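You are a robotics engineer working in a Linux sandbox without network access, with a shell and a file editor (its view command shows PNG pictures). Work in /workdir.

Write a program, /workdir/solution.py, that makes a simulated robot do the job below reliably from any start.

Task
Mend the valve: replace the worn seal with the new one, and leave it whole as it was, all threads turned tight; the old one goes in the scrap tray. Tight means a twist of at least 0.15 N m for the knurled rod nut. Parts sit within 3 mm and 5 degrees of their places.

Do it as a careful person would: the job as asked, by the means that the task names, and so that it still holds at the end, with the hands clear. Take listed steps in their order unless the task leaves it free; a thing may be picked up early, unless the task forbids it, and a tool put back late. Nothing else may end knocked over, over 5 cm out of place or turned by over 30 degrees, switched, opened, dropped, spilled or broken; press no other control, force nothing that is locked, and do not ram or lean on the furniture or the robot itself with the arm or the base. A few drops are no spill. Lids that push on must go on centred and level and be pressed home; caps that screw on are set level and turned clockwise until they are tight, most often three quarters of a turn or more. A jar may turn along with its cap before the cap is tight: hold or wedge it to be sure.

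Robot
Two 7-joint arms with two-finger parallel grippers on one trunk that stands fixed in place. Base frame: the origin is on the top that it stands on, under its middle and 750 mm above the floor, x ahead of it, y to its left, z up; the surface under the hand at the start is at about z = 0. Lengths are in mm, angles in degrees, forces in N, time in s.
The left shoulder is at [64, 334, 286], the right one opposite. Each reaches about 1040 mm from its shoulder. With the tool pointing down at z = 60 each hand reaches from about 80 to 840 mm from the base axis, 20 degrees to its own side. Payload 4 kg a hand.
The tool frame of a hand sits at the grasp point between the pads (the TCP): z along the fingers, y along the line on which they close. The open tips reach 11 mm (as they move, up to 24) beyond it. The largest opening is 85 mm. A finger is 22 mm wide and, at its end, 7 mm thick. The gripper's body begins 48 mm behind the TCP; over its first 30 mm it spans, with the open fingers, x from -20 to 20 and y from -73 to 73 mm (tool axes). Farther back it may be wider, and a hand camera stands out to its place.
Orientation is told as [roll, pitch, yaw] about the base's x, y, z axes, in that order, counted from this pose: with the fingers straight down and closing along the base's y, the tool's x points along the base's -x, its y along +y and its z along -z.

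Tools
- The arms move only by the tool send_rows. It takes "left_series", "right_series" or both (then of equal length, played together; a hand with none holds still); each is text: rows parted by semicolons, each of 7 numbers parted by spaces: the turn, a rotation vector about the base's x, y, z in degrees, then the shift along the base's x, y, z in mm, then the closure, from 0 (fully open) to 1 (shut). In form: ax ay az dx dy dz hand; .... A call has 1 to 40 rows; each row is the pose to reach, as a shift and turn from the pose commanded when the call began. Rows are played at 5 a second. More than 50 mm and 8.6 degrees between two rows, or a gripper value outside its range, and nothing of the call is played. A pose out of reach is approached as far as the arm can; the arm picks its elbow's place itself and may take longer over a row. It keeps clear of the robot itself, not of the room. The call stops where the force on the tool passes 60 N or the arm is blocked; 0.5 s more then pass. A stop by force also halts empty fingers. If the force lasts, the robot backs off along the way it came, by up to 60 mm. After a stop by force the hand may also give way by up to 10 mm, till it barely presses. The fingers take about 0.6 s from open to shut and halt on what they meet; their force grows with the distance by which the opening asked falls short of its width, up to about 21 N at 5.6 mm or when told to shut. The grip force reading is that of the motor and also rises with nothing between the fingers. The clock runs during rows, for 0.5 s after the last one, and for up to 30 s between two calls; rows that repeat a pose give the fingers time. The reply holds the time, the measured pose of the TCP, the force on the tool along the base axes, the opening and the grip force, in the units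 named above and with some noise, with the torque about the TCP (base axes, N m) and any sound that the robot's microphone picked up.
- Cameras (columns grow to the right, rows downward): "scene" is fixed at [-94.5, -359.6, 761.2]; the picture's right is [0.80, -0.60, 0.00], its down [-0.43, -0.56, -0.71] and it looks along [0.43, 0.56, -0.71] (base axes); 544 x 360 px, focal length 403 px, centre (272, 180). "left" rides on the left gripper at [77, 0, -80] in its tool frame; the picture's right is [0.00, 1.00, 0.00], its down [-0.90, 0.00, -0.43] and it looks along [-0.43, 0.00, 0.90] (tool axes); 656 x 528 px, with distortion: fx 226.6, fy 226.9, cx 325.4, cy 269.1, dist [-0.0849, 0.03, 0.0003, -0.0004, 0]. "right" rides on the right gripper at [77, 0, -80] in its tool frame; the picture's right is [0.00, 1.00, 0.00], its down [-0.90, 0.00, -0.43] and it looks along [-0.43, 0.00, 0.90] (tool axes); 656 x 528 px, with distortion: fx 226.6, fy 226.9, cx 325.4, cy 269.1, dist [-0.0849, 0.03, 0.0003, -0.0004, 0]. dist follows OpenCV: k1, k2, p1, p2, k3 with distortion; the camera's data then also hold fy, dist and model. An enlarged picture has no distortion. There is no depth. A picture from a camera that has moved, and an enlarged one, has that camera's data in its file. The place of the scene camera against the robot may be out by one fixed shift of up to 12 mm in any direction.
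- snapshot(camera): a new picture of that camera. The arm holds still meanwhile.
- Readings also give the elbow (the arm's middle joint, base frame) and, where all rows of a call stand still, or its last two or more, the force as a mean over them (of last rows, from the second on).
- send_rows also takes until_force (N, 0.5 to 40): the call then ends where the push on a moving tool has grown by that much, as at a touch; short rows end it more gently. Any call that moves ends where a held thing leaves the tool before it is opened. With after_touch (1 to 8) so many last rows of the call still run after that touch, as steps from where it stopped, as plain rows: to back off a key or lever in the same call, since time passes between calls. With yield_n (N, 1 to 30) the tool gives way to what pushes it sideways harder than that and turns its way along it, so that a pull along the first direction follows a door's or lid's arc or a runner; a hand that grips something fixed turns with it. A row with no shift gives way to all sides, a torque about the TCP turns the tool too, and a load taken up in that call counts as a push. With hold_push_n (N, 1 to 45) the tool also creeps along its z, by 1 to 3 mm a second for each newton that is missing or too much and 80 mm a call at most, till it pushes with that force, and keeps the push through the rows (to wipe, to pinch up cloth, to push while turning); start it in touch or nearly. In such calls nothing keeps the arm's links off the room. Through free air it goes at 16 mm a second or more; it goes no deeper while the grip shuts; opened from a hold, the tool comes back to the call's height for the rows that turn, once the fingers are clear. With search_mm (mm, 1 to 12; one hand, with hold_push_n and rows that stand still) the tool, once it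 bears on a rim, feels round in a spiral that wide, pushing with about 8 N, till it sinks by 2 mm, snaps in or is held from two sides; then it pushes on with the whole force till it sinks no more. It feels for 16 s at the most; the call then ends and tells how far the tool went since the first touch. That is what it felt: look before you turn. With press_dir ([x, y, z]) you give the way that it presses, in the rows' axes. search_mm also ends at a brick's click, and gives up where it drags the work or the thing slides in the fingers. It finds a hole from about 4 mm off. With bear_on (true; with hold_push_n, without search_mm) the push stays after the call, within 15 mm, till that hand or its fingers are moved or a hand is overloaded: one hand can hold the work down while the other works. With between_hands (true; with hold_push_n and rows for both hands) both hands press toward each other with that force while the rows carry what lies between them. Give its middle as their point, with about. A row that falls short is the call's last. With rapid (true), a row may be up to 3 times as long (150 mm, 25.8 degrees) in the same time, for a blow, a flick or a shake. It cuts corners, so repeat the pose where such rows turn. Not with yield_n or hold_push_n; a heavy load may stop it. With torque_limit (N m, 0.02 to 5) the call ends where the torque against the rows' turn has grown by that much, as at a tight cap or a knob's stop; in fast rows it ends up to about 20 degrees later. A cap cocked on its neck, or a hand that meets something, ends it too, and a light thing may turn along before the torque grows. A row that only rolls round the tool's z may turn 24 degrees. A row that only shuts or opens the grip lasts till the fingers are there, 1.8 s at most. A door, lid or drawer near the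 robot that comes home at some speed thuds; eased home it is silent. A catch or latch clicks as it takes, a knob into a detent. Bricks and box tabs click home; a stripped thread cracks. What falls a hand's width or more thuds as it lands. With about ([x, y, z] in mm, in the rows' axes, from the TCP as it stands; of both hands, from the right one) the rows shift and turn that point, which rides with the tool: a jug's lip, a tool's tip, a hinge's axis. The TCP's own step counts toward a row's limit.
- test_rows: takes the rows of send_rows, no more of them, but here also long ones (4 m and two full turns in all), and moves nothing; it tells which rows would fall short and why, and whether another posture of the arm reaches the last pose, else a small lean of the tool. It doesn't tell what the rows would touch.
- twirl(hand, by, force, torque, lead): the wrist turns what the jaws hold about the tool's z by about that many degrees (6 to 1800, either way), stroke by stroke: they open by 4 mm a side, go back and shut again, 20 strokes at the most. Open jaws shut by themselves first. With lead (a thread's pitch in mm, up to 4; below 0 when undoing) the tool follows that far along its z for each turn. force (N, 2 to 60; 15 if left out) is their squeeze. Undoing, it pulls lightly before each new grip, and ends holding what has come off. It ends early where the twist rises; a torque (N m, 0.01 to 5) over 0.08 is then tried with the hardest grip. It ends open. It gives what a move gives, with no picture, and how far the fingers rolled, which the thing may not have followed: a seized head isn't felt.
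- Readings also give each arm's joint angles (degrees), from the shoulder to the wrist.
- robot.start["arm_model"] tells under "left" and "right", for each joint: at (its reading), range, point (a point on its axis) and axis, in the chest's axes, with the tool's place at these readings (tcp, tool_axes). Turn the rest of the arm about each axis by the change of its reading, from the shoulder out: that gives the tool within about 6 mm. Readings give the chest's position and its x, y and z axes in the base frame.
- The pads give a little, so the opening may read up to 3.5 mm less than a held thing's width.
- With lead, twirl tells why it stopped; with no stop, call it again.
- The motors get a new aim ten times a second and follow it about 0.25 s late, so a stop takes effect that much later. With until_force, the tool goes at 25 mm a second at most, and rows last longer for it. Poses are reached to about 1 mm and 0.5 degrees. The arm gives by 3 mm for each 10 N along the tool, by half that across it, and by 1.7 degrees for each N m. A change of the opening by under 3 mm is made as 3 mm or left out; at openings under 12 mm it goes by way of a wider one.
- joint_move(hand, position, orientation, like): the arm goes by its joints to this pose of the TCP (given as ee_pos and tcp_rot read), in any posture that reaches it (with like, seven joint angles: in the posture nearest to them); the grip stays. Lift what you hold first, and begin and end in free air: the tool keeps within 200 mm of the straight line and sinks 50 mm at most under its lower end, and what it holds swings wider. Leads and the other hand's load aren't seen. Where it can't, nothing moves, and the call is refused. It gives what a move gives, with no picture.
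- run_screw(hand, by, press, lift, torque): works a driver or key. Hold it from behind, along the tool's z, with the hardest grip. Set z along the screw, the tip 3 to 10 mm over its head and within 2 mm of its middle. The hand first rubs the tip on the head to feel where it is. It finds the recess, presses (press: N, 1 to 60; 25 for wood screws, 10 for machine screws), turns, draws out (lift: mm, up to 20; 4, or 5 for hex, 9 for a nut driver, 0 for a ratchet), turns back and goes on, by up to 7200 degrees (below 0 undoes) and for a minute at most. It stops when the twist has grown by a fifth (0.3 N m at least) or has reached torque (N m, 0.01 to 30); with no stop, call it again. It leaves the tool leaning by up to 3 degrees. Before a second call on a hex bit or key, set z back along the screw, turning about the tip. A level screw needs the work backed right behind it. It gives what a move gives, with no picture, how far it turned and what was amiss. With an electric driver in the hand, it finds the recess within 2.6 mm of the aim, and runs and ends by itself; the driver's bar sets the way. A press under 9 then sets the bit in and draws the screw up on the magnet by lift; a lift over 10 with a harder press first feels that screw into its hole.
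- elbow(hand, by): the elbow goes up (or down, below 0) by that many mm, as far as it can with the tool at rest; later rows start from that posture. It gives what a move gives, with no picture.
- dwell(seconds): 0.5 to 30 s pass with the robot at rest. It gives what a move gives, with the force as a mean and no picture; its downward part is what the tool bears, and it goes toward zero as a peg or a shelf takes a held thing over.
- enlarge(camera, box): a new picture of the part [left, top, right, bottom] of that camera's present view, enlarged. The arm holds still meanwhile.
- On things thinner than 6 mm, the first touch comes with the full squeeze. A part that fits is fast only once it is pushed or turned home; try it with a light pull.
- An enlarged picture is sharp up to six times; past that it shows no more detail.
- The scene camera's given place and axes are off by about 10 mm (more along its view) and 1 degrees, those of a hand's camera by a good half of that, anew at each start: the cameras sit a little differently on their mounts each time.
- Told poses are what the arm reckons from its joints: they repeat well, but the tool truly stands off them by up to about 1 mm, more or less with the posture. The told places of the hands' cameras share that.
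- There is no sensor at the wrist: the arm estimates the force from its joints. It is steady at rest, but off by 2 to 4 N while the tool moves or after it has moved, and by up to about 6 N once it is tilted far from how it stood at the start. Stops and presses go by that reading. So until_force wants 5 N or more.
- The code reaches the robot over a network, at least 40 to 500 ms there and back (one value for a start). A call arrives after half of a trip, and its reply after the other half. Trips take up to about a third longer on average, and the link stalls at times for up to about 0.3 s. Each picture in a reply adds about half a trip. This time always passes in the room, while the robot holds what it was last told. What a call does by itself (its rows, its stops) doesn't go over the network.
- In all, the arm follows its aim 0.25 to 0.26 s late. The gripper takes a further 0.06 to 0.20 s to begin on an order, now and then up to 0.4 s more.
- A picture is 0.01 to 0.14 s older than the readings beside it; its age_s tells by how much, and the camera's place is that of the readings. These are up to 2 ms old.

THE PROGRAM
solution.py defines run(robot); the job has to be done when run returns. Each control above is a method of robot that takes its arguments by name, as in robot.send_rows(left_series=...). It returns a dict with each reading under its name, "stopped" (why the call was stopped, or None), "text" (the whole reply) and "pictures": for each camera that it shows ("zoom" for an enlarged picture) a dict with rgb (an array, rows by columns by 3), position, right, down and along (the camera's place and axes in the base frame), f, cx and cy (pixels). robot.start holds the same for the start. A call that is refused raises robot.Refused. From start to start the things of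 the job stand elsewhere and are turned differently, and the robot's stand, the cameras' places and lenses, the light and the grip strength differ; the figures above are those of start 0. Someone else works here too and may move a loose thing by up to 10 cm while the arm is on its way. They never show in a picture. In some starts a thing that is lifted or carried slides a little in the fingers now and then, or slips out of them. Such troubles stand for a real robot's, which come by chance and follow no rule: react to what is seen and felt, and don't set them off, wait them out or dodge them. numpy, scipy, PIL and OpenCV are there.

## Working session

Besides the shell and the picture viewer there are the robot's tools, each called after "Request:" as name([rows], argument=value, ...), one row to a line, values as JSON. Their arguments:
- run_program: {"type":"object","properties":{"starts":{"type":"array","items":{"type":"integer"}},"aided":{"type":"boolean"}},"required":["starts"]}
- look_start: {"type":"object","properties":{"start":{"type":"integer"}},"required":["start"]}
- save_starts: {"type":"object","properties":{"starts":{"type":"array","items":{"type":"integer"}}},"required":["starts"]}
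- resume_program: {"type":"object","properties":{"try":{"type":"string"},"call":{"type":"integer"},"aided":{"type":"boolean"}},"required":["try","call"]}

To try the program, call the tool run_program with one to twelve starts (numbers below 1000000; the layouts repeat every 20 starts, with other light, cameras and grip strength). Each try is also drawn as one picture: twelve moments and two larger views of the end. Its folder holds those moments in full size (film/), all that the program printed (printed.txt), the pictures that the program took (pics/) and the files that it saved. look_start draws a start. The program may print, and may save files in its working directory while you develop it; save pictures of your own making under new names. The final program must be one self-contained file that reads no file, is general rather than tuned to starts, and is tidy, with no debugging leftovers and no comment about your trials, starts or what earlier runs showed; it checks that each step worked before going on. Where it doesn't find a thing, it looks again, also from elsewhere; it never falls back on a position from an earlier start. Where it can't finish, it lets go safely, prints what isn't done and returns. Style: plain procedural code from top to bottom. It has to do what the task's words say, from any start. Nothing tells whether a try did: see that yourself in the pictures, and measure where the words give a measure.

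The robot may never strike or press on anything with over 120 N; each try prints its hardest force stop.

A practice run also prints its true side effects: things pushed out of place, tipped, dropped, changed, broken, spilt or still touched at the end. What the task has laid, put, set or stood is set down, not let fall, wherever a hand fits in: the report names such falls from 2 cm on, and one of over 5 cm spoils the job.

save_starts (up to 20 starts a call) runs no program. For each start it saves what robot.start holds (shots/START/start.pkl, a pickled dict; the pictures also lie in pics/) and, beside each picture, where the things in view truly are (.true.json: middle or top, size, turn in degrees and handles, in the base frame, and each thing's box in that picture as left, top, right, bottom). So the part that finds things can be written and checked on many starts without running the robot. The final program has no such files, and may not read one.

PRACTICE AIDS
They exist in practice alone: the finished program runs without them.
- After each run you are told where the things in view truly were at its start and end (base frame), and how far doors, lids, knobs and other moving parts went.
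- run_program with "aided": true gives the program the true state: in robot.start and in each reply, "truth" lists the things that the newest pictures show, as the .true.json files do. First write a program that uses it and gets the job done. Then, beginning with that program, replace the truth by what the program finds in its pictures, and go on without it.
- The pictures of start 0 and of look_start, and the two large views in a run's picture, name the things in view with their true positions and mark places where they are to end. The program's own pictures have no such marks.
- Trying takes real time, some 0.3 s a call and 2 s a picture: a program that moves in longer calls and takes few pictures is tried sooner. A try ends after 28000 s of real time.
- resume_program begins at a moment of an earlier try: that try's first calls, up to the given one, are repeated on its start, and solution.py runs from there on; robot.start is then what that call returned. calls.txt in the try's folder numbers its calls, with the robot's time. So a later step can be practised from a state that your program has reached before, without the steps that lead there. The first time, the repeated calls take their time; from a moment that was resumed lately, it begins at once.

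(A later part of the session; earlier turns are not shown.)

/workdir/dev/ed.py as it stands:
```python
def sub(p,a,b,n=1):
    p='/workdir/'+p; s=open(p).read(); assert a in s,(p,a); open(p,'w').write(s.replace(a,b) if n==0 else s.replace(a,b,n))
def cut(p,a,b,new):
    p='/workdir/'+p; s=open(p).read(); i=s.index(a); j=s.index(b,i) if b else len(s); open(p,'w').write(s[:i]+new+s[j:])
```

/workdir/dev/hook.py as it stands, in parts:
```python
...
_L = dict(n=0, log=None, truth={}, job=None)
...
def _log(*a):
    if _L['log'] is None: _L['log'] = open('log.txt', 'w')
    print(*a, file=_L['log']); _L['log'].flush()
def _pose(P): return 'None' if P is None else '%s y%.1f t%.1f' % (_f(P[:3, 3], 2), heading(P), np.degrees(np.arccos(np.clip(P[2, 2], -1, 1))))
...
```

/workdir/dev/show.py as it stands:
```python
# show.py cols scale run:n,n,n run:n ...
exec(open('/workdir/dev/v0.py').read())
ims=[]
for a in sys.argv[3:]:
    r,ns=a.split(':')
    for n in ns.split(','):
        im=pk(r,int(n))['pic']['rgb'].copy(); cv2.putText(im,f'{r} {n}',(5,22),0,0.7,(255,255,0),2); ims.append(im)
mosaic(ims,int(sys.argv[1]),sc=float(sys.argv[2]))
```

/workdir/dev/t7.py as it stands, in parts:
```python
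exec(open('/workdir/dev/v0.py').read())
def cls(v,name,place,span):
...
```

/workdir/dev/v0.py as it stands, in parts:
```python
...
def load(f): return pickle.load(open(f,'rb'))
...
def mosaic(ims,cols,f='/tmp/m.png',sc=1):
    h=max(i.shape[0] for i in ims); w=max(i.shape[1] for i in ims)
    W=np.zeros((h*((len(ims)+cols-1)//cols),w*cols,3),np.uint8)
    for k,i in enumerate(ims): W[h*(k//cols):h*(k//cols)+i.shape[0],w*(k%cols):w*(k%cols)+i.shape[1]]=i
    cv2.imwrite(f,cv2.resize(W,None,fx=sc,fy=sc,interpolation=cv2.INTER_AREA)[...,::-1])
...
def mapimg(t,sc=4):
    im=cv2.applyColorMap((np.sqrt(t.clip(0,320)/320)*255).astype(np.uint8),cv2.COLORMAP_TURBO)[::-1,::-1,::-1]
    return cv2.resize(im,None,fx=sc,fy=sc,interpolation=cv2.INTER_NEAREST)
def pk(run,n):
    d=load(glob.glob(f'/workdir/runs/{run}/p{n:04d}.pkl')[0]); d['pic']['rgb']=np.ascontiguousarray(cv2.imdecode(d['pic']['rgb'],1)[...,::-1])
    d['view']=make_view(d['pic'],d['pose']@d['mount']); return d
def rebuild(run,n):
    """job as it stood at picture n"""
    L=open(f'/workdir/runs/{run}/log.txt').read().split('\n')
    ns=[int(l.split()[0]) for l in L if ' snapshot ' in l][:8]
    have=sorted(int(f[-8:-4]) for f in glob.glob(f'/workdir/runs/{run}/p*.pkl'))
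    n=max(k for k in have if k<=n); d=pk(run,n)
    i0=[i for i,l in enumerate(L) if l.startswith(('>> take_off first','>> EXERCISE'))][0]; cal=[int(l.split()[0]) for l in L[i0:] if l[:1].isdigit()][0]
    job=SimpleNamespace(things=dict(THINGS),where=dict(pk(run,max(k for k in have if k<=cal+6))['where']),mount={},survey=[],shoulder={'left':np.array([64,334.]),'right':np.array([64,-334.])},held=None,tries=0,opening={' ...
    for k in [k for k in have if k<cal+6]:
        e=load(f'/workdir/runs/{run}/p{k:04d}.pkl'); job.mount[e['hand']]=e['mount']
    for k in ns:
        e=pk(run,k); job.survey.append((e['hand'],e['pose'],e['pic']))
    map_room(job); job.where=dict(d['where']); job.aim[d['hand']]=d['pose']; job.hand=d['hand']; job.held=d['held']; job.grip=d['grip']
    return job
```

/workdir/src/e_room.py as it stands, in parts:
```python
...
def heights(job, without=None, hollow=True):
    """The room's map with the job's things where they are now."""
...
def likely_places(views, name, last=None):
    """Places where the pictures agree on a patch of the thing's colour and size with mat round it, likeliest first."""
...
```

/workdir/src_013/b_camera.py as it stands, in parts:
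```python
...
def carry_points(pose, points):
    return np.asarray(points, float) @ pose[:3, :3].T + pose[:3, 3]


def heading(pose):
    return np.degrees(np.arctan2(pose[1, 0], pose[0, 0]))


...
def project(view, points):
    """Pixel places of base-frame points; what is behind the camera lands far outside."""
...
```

```bash
cd /workdir; python3 - <<'P'
exec(open('/workdir/dev/ed.py').read())
sub('dev/hook.py',"print(*a, file=_L['log']); _L['log'].flush()","_L['log'].write(' '.join(str(x) for x in a) + '\\n'); _L['log'].flush()")
P
sed -n '300,325p' runs/016_start1/calls.txt | cut -c1-170
cat > dev/hist.py <<'P'
exec(open('/workdir/dev/v0.py').read())
run=sys.argv[1]; prev={}; ph=None; out=[]
for f in sorted(glob.glob(f'/workdir/runs/{run}/p*.pkl')):
    d=load(f); n=int(f[-8:-4]); w={k:v for k,v in d['where'].items()}
    if d['held']!=ph: out.append(f"{n}:{'H '+d['held'] if d['held'] else 'free'}"); ph=d['held']
    for k in w:
        if k not in prev or np.linalg.norm(prev[k][:2,3]-w[k][:2,3])>8: out.append(f"{n}:{k.replace(' ','')[:7]}@{w[k][0,3]:.0f},{w[k][1,3]:.0f}")
    prev=w
print(' '.join(out))
P
python3 dev/hist.py 016_start1; python3 dev/hist.py 016_start10;  python3 dev/hist.py 016_start6
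```

```text
300 643.8 s send_rows
301 645.2 s send_rows
302 647.9 s send_rows
303 649.5 s send_rows
304 649.6 s enlarge
305 651.3 s send_rows
306 656.6 s send_rows
307 661.9 s send_rows
308 663.3 s send_rows
309 665.5 s send_rows
310 668.9 s send_rows
311 670.5 s send_rows
312 672.1 s send_rows
313 673.7 s send_rows
314 676.5 s send_rows
315 676.6 s enlarge
316 680.5 s send_rows
317 682.1 s send_rows
318 682.2 s enlarge
319 687.5 s send_rows
320 688.6 s send_rows
321 689.7 s send_rows
322 690.8 s send_rows
323 691.8 s send_rows
324 692.9 s send_rows
325 694.0 s send_rows
29:valve@245,79 33:tray@247,-113 38:newseal@148,151 59:valve@240,72 81:tray@240,-118 85:newseal@148,146 140:H first nut 151:free 164:firstnu@249,173 219:H second nut 228:free 241:secondn@161,56 246:H first nut 258:free 258:firstnu@240,180 261:H cover 271:free 271:cover@310,230 274:H piston 286:free 299:piston@150,-9 304:H second nut 315:free 315:secondn@240,250 318:H barrel
28:valve@239,131 32:tray@155,-45 37:newseal@127,146 58:valve@239,122 79:tray@151,-53 83:newseal@120,141 138:H first nut 148:free 148:firstnu@300,270 201:H second nut 210:free 222:secondn@311,186 227:H first nut 241:free 241:firstnu@300,270 244:H cover 253:free 277:cover@287,20 280:H piston 290:free 303:piston@167,315 321:secondn@311,186 327:H second nut 339:free
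28:valve@242,124 32:tray@312,-94 37:newseal@77,79 80:tray@311,-94 84:newseal@74,76 137:H first nut 146:free 158:firstnu@309,116 211:H second nut 223:free 223:secondn@150,140 228:H first nut 240:free 240:firstnu@330,120 243:H cover 254:free 266:cover@457,158 269:H piston 281:free 281:piston@330,191 286:H second nut 298:free 310:secondn@140,122 316:H second nut 326:free 326:secondn@319,42 331:H second nut 343:free 355:secondn@340,-206 360:H second nut 373:free 373:secondn@150,140 376:H barrel 385:free 391:H barrel 401:free 401:barrel@150,20 404:H worn seal 413:free 419:H worn seal 431:free 431:wornsea@240,230 455:newseal@130,112 460:H new seal 473:free 484:H first nut 494:free 509:firstnu@427,184 514:H first nut 527:free 539:firstnu@340,-206 544:H first nut 553:free 565:firstnu@241,-13 570:H first nut 581:free 581:firstnu@330,90 586:H barrel 593:free 605:barrel@153,12 610:H barrel 618:free 627:H piston 637:free 682:piston@311,172 688:H piston 698:free 698:piston@341,159 703:H piston 716:free 729:piston@403,-207 734:H piston 743:free 754:H cover 763:free 775:cover@365,201 781:H cover 794:free 808:cover@404,-196 814:H cover 834:free 834:cover@360,170 839:H cover 847:free 856:H first nut 867:free 867:firstnu@329,120 870:H cover 883:free 895:cover@350,201 898:H piston 907:free 920:piston@186,37 925:H second nut 935:free 947:secondn@187,94 953:H second nut 961:free 973:secondn@183,107 979:H second nut 994:free 994:secondn@119,120 999:H second nut 1007:free 1019:secondn@171,109 1024:H second nut 1039:free 1039:secondn@120,120 1044:H second nut 1058:free 1058:secondn@150,140 1061:H barrel 1071:free 1071:barrel@360,40 1074:H new seal 1085:free 1085:newseal@390,131 1090:H worn seal 1103:free 1114:H first nut 1123:free 1178:firstnu@461,64 1202:firstnu@460,64 1208:H first nut 1221:free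 1235:firstnu@412,-175 1241:H first nut
```

```bash
cd /workdir; python3 - <<'P'
exec(open('/workdir/dev/ed.py').read())
cut('dev/v0.py','    L=open(f\'/workdir/runs/{run}/log.txt\')','    job=SimpleNamespace','''    ns=[int(l.split()[0]) for l in open(f'/workdir/runs/{run}/calls.txt') if 'snapshot' in l][:8]
    have=sorted(int(f[-8:-4]) for f in glob.glob(f'/workdir/runs/{run}/p*.pkl'))
    n=max(k for k in have if k<=n); d=pk(run,n)
    cal=90
''')
P
python3 - <<'P'
exec(open('/workdir/dev/v0.py').read())
ims=[]
for r,n in (('016_start1',318),('016_start10',339),('016_start6',1178)):
    job=rebuild(r,n); ims.append(mapimg(heights(job,hollow=False),4)); print(job.hand,job.held)
mosaic(ims,3,'/tmp/m2.png')
P
ls runs/016_start10/p*.pkl | sed 's/.*p0//; s/.pkl//' | awk '$1>325' | tr '\n' ' '; grep -c . runs/016_start10/calls.txt; awk '$1>325 && $4=="snapshot"{printf $1" "}' runs/016_start10/calls.txt
```

```text
right barrel
right None
right None
327 339 341 343 345 348 351 354 357 359 362 366 368 370 372 376 378 380 382 384 387 390 393 396 398 400 402 405 408 412 414 416 418 422 424 426 428 430 433 436 439 442 444 446 448 451 454 456 459 461 464 466 468 468
339 341 343 366 368 370 372 376 378 380 382 412 414 416 418 422 424 426 428 
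```

View /tmp/m2.png

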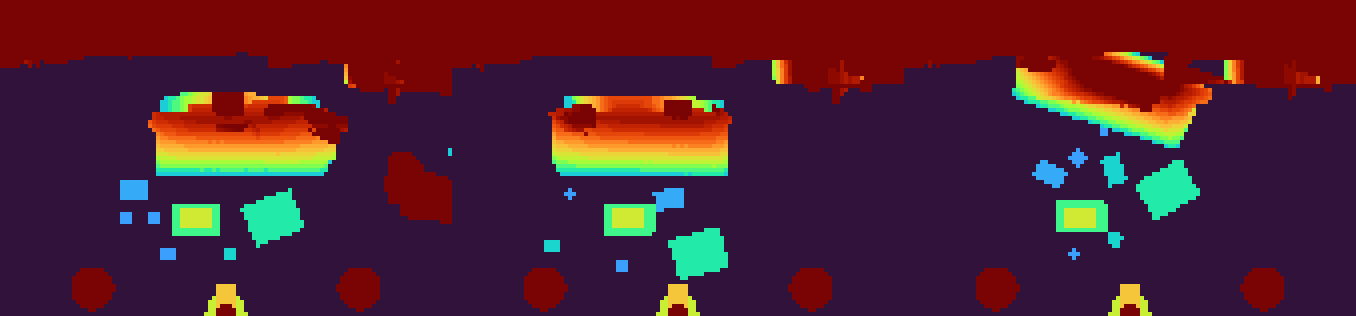

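```bash
cd /workdir; python3 - <<'P'
exec(open('/workdir/dev/v0.py').read())
for n in (339,345,348,351,354,357,359,362,384,387,390,393,396,398,400,402,405,408):
    d=load(f'runs/016_start10/p{n:04d}.pkl'); print(n,d['hand'][0],d['pose'][:3,3].round().tolist(),end='; ')
print()
ims=[]
for n in (339,341,343,376,378,366):
    d=pk('016_start10',n); im=d['view']['rgb'].copy(); u=project(d['view'],np.array([570,-317,11.])); cv2.circle(im,tuple(u.astype(int).tolist()),14,(255,0,255),1); cv2.putText(im,str(n),(5,22),0,0.7,(255,255,0),2); ims.append(im[:330])
mosaic(ims,3,sc=0.7)
V=[pk('016_start10',n)['view'] for n in (366,368,370,372,376,378,380,382)]
print(likely_places(V,'second nut')[:12,:2].tolist())
P
```

```text
339 r [310.0, -170.0, 400.0]; 345 r [360.0, -116.0, 400.0]; 348 r [371.0, -127.0, 240.0]; 351 r [356.0, -55.0, 400.0]; 354 r [377.0, -56.0, 254.0]; 357 r [568.0, -316.0, 400.0]; 359 r [359.0, 52.0, 401.0]; 362 r [372.0, 38.0, 227.0]; 384 r [356.0, -117.0, 400.0]; 387 r [373.0, -126.0, 240.0]; 390 r [356.0, -55.0, 400.0]; 393 r [377.0, -56.0, 255.0]; 396 r [400.0, -244.0, 400.0]; 398 r [563.0, -316.0, 400.0]; 400 r [375.0, -180.0, 400.0]; 402 r [360.0, 36.0, 400.0]; 405 r [373.0, 36.0, 228.0]; 408 r [404.0, -145.0, 400.0]; 
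[[300.0, 272.0], [120.0, 140.0], [564.0, -316.0], [708.0, 544.0], [404.0, 516.0], [356.0, -116.0], [12.0, -44.0], [776.0, 492.0], [776.0, 448.0], [776.0, 528.0], [776.0, 408.0], [776.0, -128.0]]
```

View /tmp/m.png

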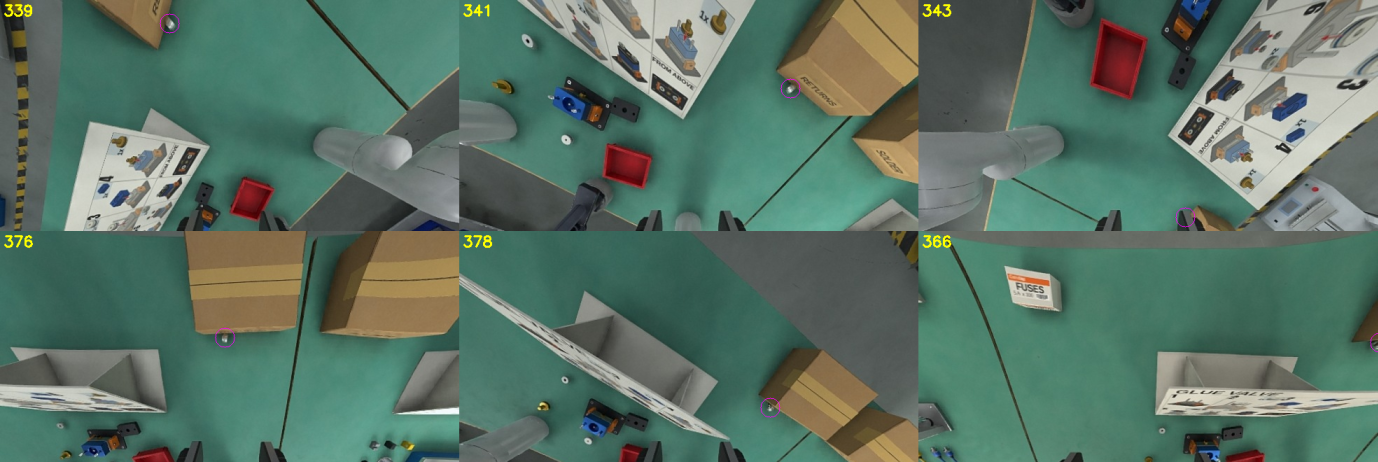

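```bash
cd /workdir; sed -n '327,339p' runs/016_start10/calls.txt | awk '{printf $1":"$2":"$4" "}'; echo; python3 - <<'P'
exec(open('/workdir/dev/v0.py').read())
for a,b,c in ((637,683,(311,172)),(1123,1203,(461,64))):
  for f in sorted(glob.glob('runs/016_start6/p*.pkl')):
    n=int(f[-8:-4])
    if a<=n<=b:
        d=load(f)
        if d['pic'].get('dist') is None: print(n,d['pose'][:3,3].round().astype(int).tolist(),end='; ')
  print()
P
```

```text
327:714.7:enlarge 328:716.7:send_rows 329:719.9:send_rows 330:720.0:test_rows 331:722.7:send_rows 332:724.5:send_rows 333:725.5:send_rows 334:727.3:send_rows 335:730.2:send_rows 336:731.2:send_rows 337:736.7:joint_move 338:739.7:send_rows 339:739.8:snapshot 
637 [241, 121, 150]; 639 [241, 121, 150]; 642 [241, 121, 150]; 652 [240, 122, 150]; 654 [241, 122, 150]; 657 [241, 121, 150]; 667 [240, 122, 150]; 676 [312, 168, 400]; 679 [312, 171, 150]; 682 [312, 172, 150]; 
1129 [272, 68, 400]; 1131 [272, 176, 400]; 1134 [273, 178, 150]; 1137 [208, 68, 400]; 1139 [208, 177, 400]; 1162 [272, 64, 400]; 1164 [272, 176, 400]; 1167 [272, 177, 150]; 1170 [456, 64, 400]; 1173 [459, 62, 296]; 1178 [461, 64, 150]; 1195 [456, 60, 400]; 1198 [459, 63, 310]; 1202 [460, 64, 150]; 
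```

```bash
cd /workdir; python3 dev/show.py 4 0.52 016_start6:637,639,642,652,657,667,679,1173,1178,1202,920,947; sed -n '1178,1186p;1202,1209p' runs/016_start6/calls.txt | awk '{printf $1":"$2":"$4" "}'
```

```text
1178:2298.3:enlarge 1179:2300.2:send_rows 1180:2301.1:send_rows 1181:2311.5:send_rows 1182:2313.1:send_rows 1183:2314.1:send_rows 1184:2315.6:send_rows 1185:2318.4:send_rows 1186:2319.3:send_rows 1202:2352.1:enlarge 1203:2353.9:send_rows 1204:2354.9:send_rows 1205:2365.2:send_rows 1206:2367.8:send_rows 1207:2369.2:send_rows 1208:2369.2:enlarge 1209:2372.0:send_rows 
```

View /tmp/m.png

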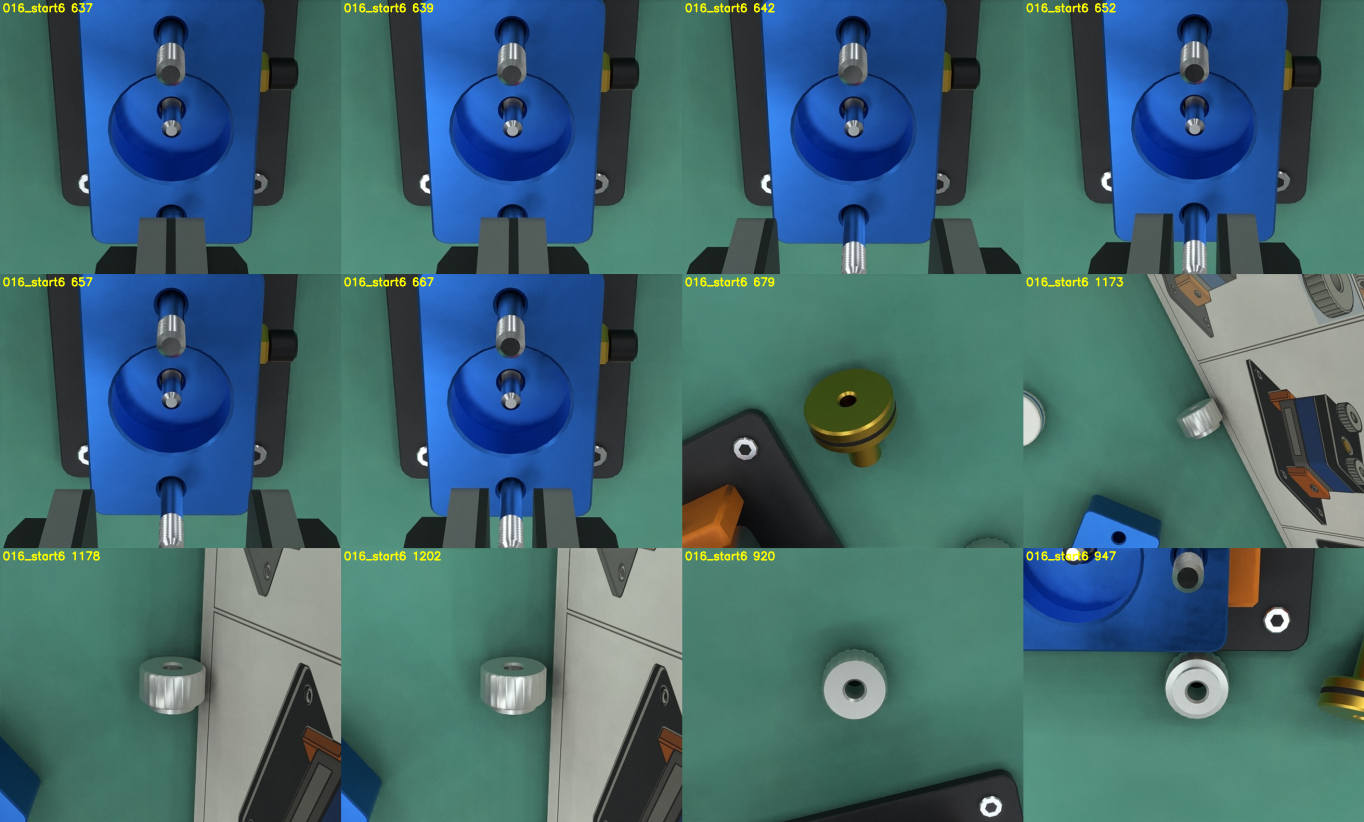

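```bash
cd /workdir; python3 - <<'P'
exec(open('/workdir/dev/v0.py').read())
ims=[]
for n in (1129,1137,1131):
    d=pk('016_start6',n); v=d['view']; V=d['where']['valve']; print(v['pose'][:3,3].round(),heading(V))
def box(v,V,l,w,z,c,im,dx=0,dy=0):
    P=np.array([[x*l/2+dx,y*w/2+dy,z] for x,y in ((1,1),(1,-1),(-1,-1),(-1,1))]); cv2.polylines(im,[project(v,carry_points(V,P)).round().astype(np.int32)],True,c,1,cv2.LINE_AA)
for r,n in (('016_start10',464),('016_start10',466),('016_start10',468)):
    d=pk(r,n); v=d['view']; V=d['where']['valve']; im=v['rgb'].copy(); print(v['pose'][:3,3].round())
    box(v,V,124,80,6,(255,0,255),im); box(v,V,72,44,46,(0,255,255),im); box(v,V,90,36,30,(255,255,0),im)
    ims.append(im[60:470,100:560])
mosaic(ims,3,sc=1)
P
```

```text
[309. 136. 482.] -90.1181857440422
[236. 141. 483.] -90.1181857440422
[303. 248. 482.] -90.1181857440422
[311.  96. 298.]
[265. 193. 298.]
[169. 147. 299.]
```

View /tmp/m.png

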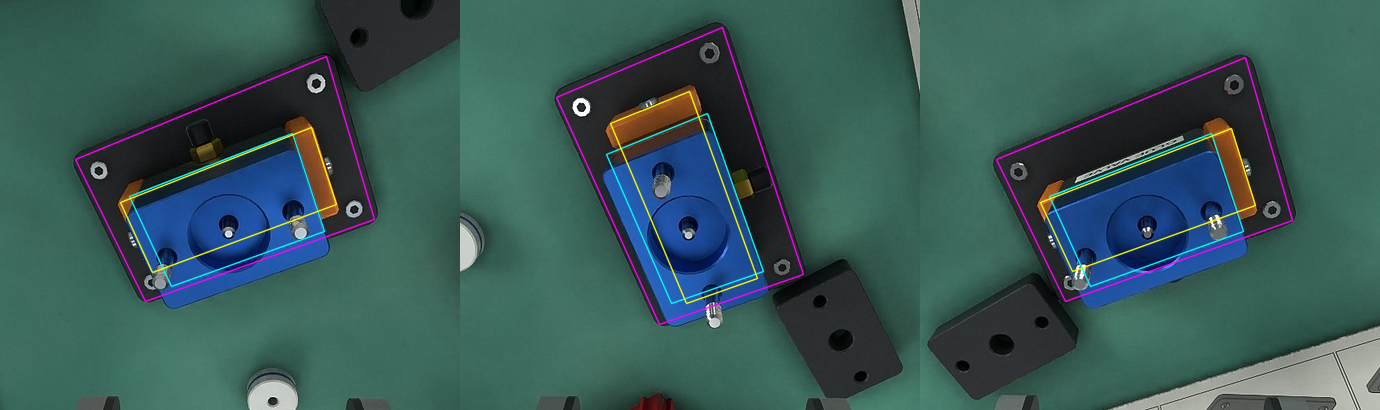

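```bash
cd /workdir; cat build.sh; wc -l src/*.py dev/*.py 2>/dev/null; cat src/a_head.py src/b_camera.py src/b_shapes.py
```

```text
#!/bin/bash
cd /workdir
python3 - "$@" <<'P'
import glob,sys
parts=[open(f).read().strip('\n') for f in sorted(glob.glob('src/*.py'))]
s='\n\n\n'.join(parts)+'\n'
for extra in sys.argv[1:]: s+=open(f'dev/{extra}.py').read()
compile(s,'solution.py','exec'); open('solution.py','w').write(s); print(len(s.split('\n')),'lines')
P
   45 src/a_head.py
   76 src/b_camera.py
   47 src/b_shapes.py
   84 src/c_fit.py
   53 src/d_things.py
   96 src/e_room.py
  158 src/f_arm.py
  147 src/g_find.py
  315 src/h_handle.py
  146 src/i_run.py
   19 dev/e1.py
   28 dev/e2.py
   25 dev/e3.py
   36 dev/e4.py
   35 dev/e5.py
   54 dev/e6.py
   36 dev/e7.py
    4 dev/ed.py
    9 dev/hist.py
   59 dev/hook.py
   73 dev/lib0.py
   10 dev/mos.py
   10 dev/pk.py
    8 dev/show.py
   24 dev/t1.py
   17 dev/t2.py
   19 dev/t3.py
   18 dev/t4.py
   12 dev/t5.py
   14 dev/t6.py
   12 dev/t7.py
   42 dev/v0.py
   63 dev/x_drop.py
   44 dev/x_tip.py
 1838 total
"""Mends the valve: takes it apart, scraps the worn seal, fits the new one and builds the valve up again.

Lengths are in mm and angles in degrees. A pose is a 4 x 4 matrix in the base frame. A hand's pose has z up and
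its fingers closing along y; a thing's pose lies in the middle of its underside, with x along its length.
"""
import itertools
from types import SimpleNamespace

import cv2
import numpy as np
from scipy import ndimage
from scipy.optimize import least_squares
from scipy.spatial.transform import Rotation

X, Y, Z = np.eye(3)
HANDS = ("left", "right")
REACH = (255.0, 690.0)      # from the shoulder, with the fingers pointing down
TWIST = 120.0               # how far the wrist turns either way from its middle
HIGH = 400.0                # a hand at this height is above everything on the table
LOOK = 150.0                # height from which a thing is measured before it is gripped
WRIST = 310.0               # from the TCP to the middle of the wrist
ROD_TOP, NEEDLE_TOP = 100.0, 72.0
THREAD = 6.0                # how far a nut goes down its rod
LEAD = 2 * TWIST / 360      # how far it goes in one stroke, at a pitch of 1 mm
TRAY_FLOOR = 4.0
NUT_OPENING = 31.0
NUT_SQUEEZE = 13.5          # an opening that gives some 30 N: the pads then slip at twice the twist asked for
CELL = 10.0                 # of the room's height map
AREA = (0.0, 780.0, -560.0, 560.0)

COLOURS = {                 # ranges of hue, saturation and brightness
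    "mat": ((120, 188), (0.24, 0.6), (0.15, 9)),
    "white": ((0, 360), (0, 0.24), (0.55, 9)),
    "dark": ((0, 360), (0, 0.24), (0, 0.85)),
    "brass": ((34, 75), (0.45, 1), (0.2, 9)),
    "brown": ((8, 42), (0.35, 1), (0.2, 9)),
    "blue": ((195, 245), (0.5, 1), (0.2, 9)),
    "red": ((335, 372), (0.5, 1), (0.3, 9)),
}


class Mishap(Exception):
    """A step did not work."""


# ---------------------------------------------------------------- poses and cameras

def wrap(angle):
    return (angle + 180.0) % 360.0 - 180.0


def turn(axis, degrees):
    return Rotation.from_rotvec(np.asarray(axis, float) * degrees, degrees=True).as_matrix()


def frame(position, axes=np.eye(3)):
    pose = np.eye(4)
    pose[:3, :3], pose[:3, 3] = axes, position
    return pose


def upright(position, yaw):
    return frame(position, turn(Z, yaw))


def at_height(pose, z):
    return frame([*pose[:2, 3], z], pose[:3, :3])


def carry_points(pose, points):
    return np.asarray(points, float) @ pose[:3, :3].T + pose[:3, 3]


def heading(pose):
    return np.degrees(np.arctan2(pose[1, 0], pose[0, 0]))


def make_view(picture, pose):
    """A picture with its lens, taken by a camera at that pose."""
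    return {"pose": pose, "rgb": picture["rgb"], "dist": picture.get("dist"),
            "focal": np.array([picture["f"], picture.get("fy", picture["f"])]),
            "centre": np.array([picture["cx"], picture["cy"]]) - 0.5}


def project(view, points):
    """Pixel places of base-frame points; what is behind the camera lands far outside."""
    local = (np.asarray(points, float) - view["pose"][:3, 3]) @ view["pose"][:3, :3]
    ray = local[..., :2] / np.maximum(local[..., 2:], 1e-3)
    ray = np.where(local[..., 2:] > 1e-3, np.clip(ray, -30.0, 30.0), 30.0)
    if view["dist"] is not None:
        k1, k2, p1, p2, k3 = view["dist"]
        x, y = ray[..., 0], ray[..., 1]
        r2 = x * x + y * y
        gain = 1 + r2 * (k1 + r2 * (k2 + r2 * k3))
        ray = np.stack([x * gain + 2 * p1 * x * y + p2 * (r2 + 2 * x * x),
                        y * gain + p1 * (r2 + 2 * y * y) + 2 * p2 * x * y], -1)
    return ray * view["focal"] + view["centre"]


def sample(image, pixels):
    """Values of an image at pixel places (rows by columns by 2), zero outside it."""
    return cv2.remap(image, pixels.astype(np.float32), None, cv2.INTER_LINEAR)


def pixels_per_mm(view, point):
    return view["focal"][0] / ((point - view["pose"][:3, 3]) @ view["pose"][:3, 2])


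def coloured(view, colour, any_light=False):
    """1 where the picture has that colour, else 0. Brightness counts against the mat's."""
    hue, saturation, value = cv2.split(cv2.cvtColor(cv2.GaussianBlur(view["rgb"], (0, 0), 0.7) / np.float32(255),
                                                    cv2.COLOR_RGB2HSV))

    def tinted(hues, saturations, _):
        return ((hue - hues[0]) % 360 <= hues[1] - hues[0]) & (saturation >= saturations[0]) & (saturation <= saturations[1])

    mask, (dimmest, brightest) = tinted(*COLOURS[colour]), COLOURS[colour][2]
    if not any_light:
        value /= np.median(np.append(value[tinted(*COLOURS["mat"])], 0.5))
        mask &= (value >= dimmest) & (value <= brightest)
    return mask.astype(np.float32)
# ---------------------------------------------------------------- shapes
# A shape is a list of edge points: place, direction, a face normal that must look at the camera, and one that must not.

def rim(length, width, corner, degrees):
    """The points of a rounded rectangle whose outward normals lie at those angles, and the normals."""
    normals = np.array([turn(Z, angle + 1e-4) @ X for angle in degrees])
    return np.sign(normals) * [length / 2 - corner, width / 2 - corner, 0] + corner * normals, normals


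def loop(length, width, corner, centre, up, out=0.0):
    """A level edge, seen from where the face with the normal up * z + out * outward is seen."""
    both = np.hstack(rim(length, width, corner, range(361)))
    run = np.r_[0, np.cumsum(np.linalg.norm(np.diff(both[:, :3], axis=0), axis=1))]
    marks = np.linspace(0, run[-1], max(20, int(run[-1] / 1.5)), endpoint=False)
    points, normals = np.hsplit(np.stack([np.interp(marks, run, column) for column in both.T], 1), 2)
    return np.stack([points + centre, np.cross(Z, normals), up * Z + out * normals, 0 * normals], 1)


def ring(diameter, centre, up, out=0.0):
    return loop(diameter, diameter, diameter / 2, centre, up, out)


def prism(length, width, corner, low, high, chamfer):
    """An upright body with rounded corners and chamfered rims, as it shows from above."""
    flanks = [[point + z * Z, Z, turn(Z, way) @ normal, turn(Z, -way) @ normal]
              for point, normal in zip(*rim(length, width, corner, range(5, 360, 10)))
              for z in np.arange(low + chamfer + 0.75, high - chamfer, 1.5) for way in (-5, 5)]
    return np.vstack([loop(length - 2 * chamfer, width - 2 * chamfer, corner - chamfer, high * Z, 1),
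                      loop(length, width, corner, (high - chamfer) * Z, 1, 1), flanks,
                      loop(length, width, corner, (low + chamfer) * Z, 0, 1)])


def drum(diameter, low, high, chamfer):
    return prism(diameter, diameter, diameter / 2, low, high, chamfer)


def hole(diameter, centre):
    return np.vstack([ring(diameter + 1.8, centre, 1), ring(diameter, centre - 0.9 * Z, 1, -1)])


def block(height, bore):
    top = height * Z
    return np.vstack([prism(70, 44, 4.5, 0, height, 0.5), hole(bore, top), hole(6.5, top + 26 * X), hole(6.5, top - 26 * X)])


def moved(shape, shift, axes=np.eye(3)):
    return shape @ axes.T + np.array([shift, [0, 0, 0], [0, 0, 0], [0, 0, 0]])
```

```bash
cd /workdir; cat src/c_fit.py src/d_things.py
```

```text
# ---------------------------------------------------------------- fitting shapes to the edges of a picture

def edge_field(view):
    """Edge strength (0 to 1) and direction of each pixel, as a vector of twice the edge normal's angle."""
    if "edges" not in view:
        light = np.log(cv2.GaussianBlur(view["rgb"].astype(np.float32), (0, 0), 1.1) + 25.0)
        gx, gy = cv2.Scharr(light, -1, 1, 0) / 32, cv2.Scharr(light, -1, 0, 1) / 32
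        power = (gx * gx + gy * gy).sum(2)
        noise = np.sqrt(np.median(power))
        strength = np.sqrt(power)
        gain = (strength / (strength + 6 * noise + 0.01)) ** 2 / (power + 1e-9)
        view["edges"] = np.dstack([(gx * gx - gy * gy).sum(2) * gain, (2 * gx * gy).sum(2) * gain]).astype(np.float32)
    return view["edges"]


def seen_edges(view, shape, pose):
    """The shape's edge points that face the camera, and their normals in the picture."""
    eye = carry_points(np.linalg.inv(pose), view["pose"][:3, 3]) - shape[:, 0]
    eye /= np.linalg.norm(eye, axis=1, keepdims=True)
    edges = shape[((eye * shape[:, 2]).sum(1) > 0) & ((eye * shape[:, 3]).sum(1) <= 0)]
    points = carry_points(pose, edges[:, 0])
    along = project(view, points + 0.1 * edges[:, 1] @ pose[:3, :3].T) - project(view, points)
    along /= np.linalg.norm(along, axis=1, keepdims=True) + 1e-9
    return points, along[:, ::-1] * [1, -1]


def edge_response(field, pixels, normals):
    doubled = np.stack([normals[:, 0] ** 2 - normals[:, 1] ** 2, 2 * normals[:, 0] * normals[:, 1]], -1)
    return (sample(field, pixels) * doubled).sum(-1)


def twisted(pose, axes, step):
    """The pose shifted along, and turned at its own origin about, the given axes."""
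    return frame(pose[:3, 3] + axes @ step[:3], turn(axes @ step[3:], 1.0) @ pose[:3, :3])


def search_shape(view, shape, pose, axes, spans, grain):
    """The best pose on a grid that reaches spans (three in mm, three in degrees) each way from the given one."""
    field = cv2.GaussianBlur(edge_field(view), (0, 0), max(0.5, 0.55 * grain * pixels_per_mm(view, pose[:3, 3])))
    reach = np.linalg.norm(shape[:, 0] - shape[:, 0].mean(0), axis=1).mean()
    steps = [grain] * 3 + [np.degrees(grain / reach)] * 3
    ticks = [np.linspace(-span, span, 2 * int(np.ceil(span / step)) + 1) for span, step in zip(spans, steps)]
    shifts = np.array(list(itertools.product(*ticks[:3])))
    best, best_score = pose, -np.inf
    for angles in itertools.product(*ticks[3:]):
        turned = twisted(pose, axes, np.array([0, 0, 0, *angles]))
        points, normals = seen_edges(view, shape, turned)
        every = max(1, len(points) // 200)
        pixels = project(view, points[::every] + (shifts @ axes.T)[:, None])
        scores = edge_response(field, pixels, normals[::every]).mean(1)
        if scores.max() > best_score:
            best_score = scores.max()
            best = frame(turned[:3, 3] + axes @ shifts[scores.argmax()], turned[:3, :3])
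    return best


def refine_shape(view, shape, pose, axes, free, grain):
    """Draws the shape's edges onto the picture's. Gives the pose and the share of edges that found a match."""
    field, scale = edge_field(view), pixels_per_mm(view, pose[:3, 3])
    free = np.flatnonzero(free)
    for width in np.geomspace(max(0.6 * grain * scale, 1.0), 1.0, 18):
        points, normals = seen_edges(view, shape, pose)
        pixels = project(view, points)
        offsets = np.linspace(-2.5, 2.5, 21) * width
        response = edge_response(field, pixels + offsets[:, None, None] * normals, normals).clip(0) ** 2
        weights = response * np.exp(-0.5 * (offsets[:, None] / width) ** 2)
        total = weights.sum(0)
        error = (weights * offsets[:, None]).sum(0) / (total + 1e-9)
        trust = np.sqrt(total / (total + 0.15))
        own = carry_points(np.linalg.inv(pose), points)
        slopes = np.array([((project(view, carry_points(twisted(pose, axes, 0.01 * np.eye(6)[k]), own)) - pixels)
                            * normals).sum(1) / 0.01 for k in free]).T * trust[:, None]
        step = np.zeros(6)
        step[free] = np.linalg.solve(slopes.T @ slopes + np.eye(len(free)), slopes.T @ (error * trust))
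        pose = twisted(pose, axes, 1.4 * step)
    points, normals = seen_edges(view, shape, pose)
    offsets = np.linspace(-1, 1, 5)[:, None, None] * max(1.0, 0.2 * scale)
    response = edge_response(field, project(view, points) + offsets * normals, normals).max(0)
    return pose, float((response / 0.25).clip(0, 1).mean())


def fit_shape(view, shape, pose, spans, axes=np.eye(3), grain=1.2, free=None):
    pose = search_shape(view, shape, pose, axes, spans, grain)
    return refine_shape(view, shape, pose, axes, spans if free is None else free, grain)
# ---------------------------------------------------------------- the things

def thing(shape, colour, size, face, pinch=None, grasp=None, seat=None, lies="upright"):
    """face: points that show its colour; pinch: its width in the fingers; grasp: the TCP's height over its
    underside; seat: its place in the valve."""
    return SimpleNamespace(shape=shape, colour=colour, size=np.array(size, float), face=face, pinch=pinch,
                           grasp=grasp, seat=seat, lies=lies, round=size[0] == size[1] and lies != "on its side")


def fallen(item, bodies, middle, underside=None, droop=0.0):
    """The ways in which a part may lie after a fall. On its side it has its top towards -x, sunk by droop, and its
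    origin under the height middle of its axis. underside: its shape upside down, where that looks different."""
    length, width, height = item.size
    outline = np.vstack([prism(*body, 0.2) for body in bodies])
    outline = np.vstack([outline[outline[:, 2, :2].any(1)], loop(*bodies[0][:3], bodies[0][3] * Z, -1)])
    ways = []
    for spin, across, tall in ((90, length, width), (0, width, length))[:1 if item.round else 2]:
        shape = moved(moved(outline, -middle * Z), 0 * Z, turn(Y, -90 - droop) @ turn(Z, spin))
        shape = moved(shape, -shape[:, 0, 2].min() * Z)
        ways.append(thing(shape, item.colour, (2 * max(middle, height - middle), across, tall),
                          shape[shape[:, 2, 2] > 0.8] * [0.7, 0.7, 1], across, max(tall + 2, 27), item.seat, "on its side"))
    if underside is not None:
        ways.append(thing(moved(underside, 0 * Z, turn(Z, 90)), item.colour, (width, length, height), item.face,
                          length, item.grasp, item.seat, "upside down"))
    return ways


NUT = np.vstack([drum(21.8, 3, 14, 0.6), hole(6.3, 14 * Z)])
NUT_BELOW = np.vstack([drum(21.8, 0, 11, 0.6), drum(16, 11, 14, 0.3), hole(6.3, 14 * Z)])
NUT_TOP = np.vstack([ring(20.6, 14 * Z, 1), hole(6.3, 14 * Z)])
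SEAL = np.vstack([drum(28, 0, 14, 0.7), hole(5.2, 14 * Z)])
PISTON = np.vstack([drum(30, 0, 9, 0.9), drum(12, 9, 29, 0.9)])
VALVE = np.vstack([moved(NUT_TOP, [26, 0, 90]), moved(NUT_TOP, [-26, 0, 90]), ring(10.2, 90 * Z, 1),
                   loop(69.5, 43.5, 4, 90 * Z, 1)])
THINGS = {
    "valve": thing(VALVE, "dark", (124, 80, 104), loop(30, 32, 8, 90 * Z, 1)),
    "tray": thing(loop(128, 102, 2, 40 * Z, 1), "red", (128, 102, 40), loop(90, 64, 8, 40 * Z, 1)),
    "first nut": thing(NUT, "white", (22, 22, 14), ring(15, 14 * Z, 1), 22, 27, (26, 0, 90)),
    "second nut": thing(NUT, "white", (22, 22, 14), ring(15, 14 * Z, 1), 22, 27, (-26, 0, 90)),
    "cover": thing(block(16, 12.6), "dark", (70, 44, 16), loop(40, 32, 8, 16 * Z, 1), 44, 27, (0, 0, 74)),
    "piston": thing(PISTON, "brass", (30, 30, 29), ring(6, 29 * Z, 1), 12, 40, (0, 0, 61)),
    "barrel": thing(block(28, 30.5), "blue", (70, 44, 28), loop(40, 38, 8, 28 * Z, 1), 44, 32, (0, 0, 46)),
    "worn seal": thing(SEAL, "brown", (28, 28, 14), ring(18, 14 * Z, 1), 28, 30, (0, 0, 42)),
    "new seal": thing(SEAL, "white", (28, 28, 14), ring(18, 14 * Z, 1), 28, 30, (0, 0, 42)),
}
FALLEN = {
    **dict.fromkeys(("first nut", "second nut"),
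                    fallen(THINGS["first nut"], [(16, 16, 8, 0, 3), (21.8, 21.8, 10.9, 3, 14)], 11, NUT_BELOW)),
    "cover": fallen(THINGS["cover"], [(70, 44, 4.5, 0, 16)], 11),
    "piston": fallen(THINGS["piston"], [(30, 30, 15, 0, 9), (12, 12, 6, 9, 29)], 7.5, droop=25),
    "barrel": fallen(THINGS["barrel"], [(70, 44, 4.5, 0, 28)], 17, block(28, 28.5)),
    **{name: fallen(THINGS[name], [(28, 28, 14, 0, 14)], 10) for name in ("worn seal", "new seal")},
}
```

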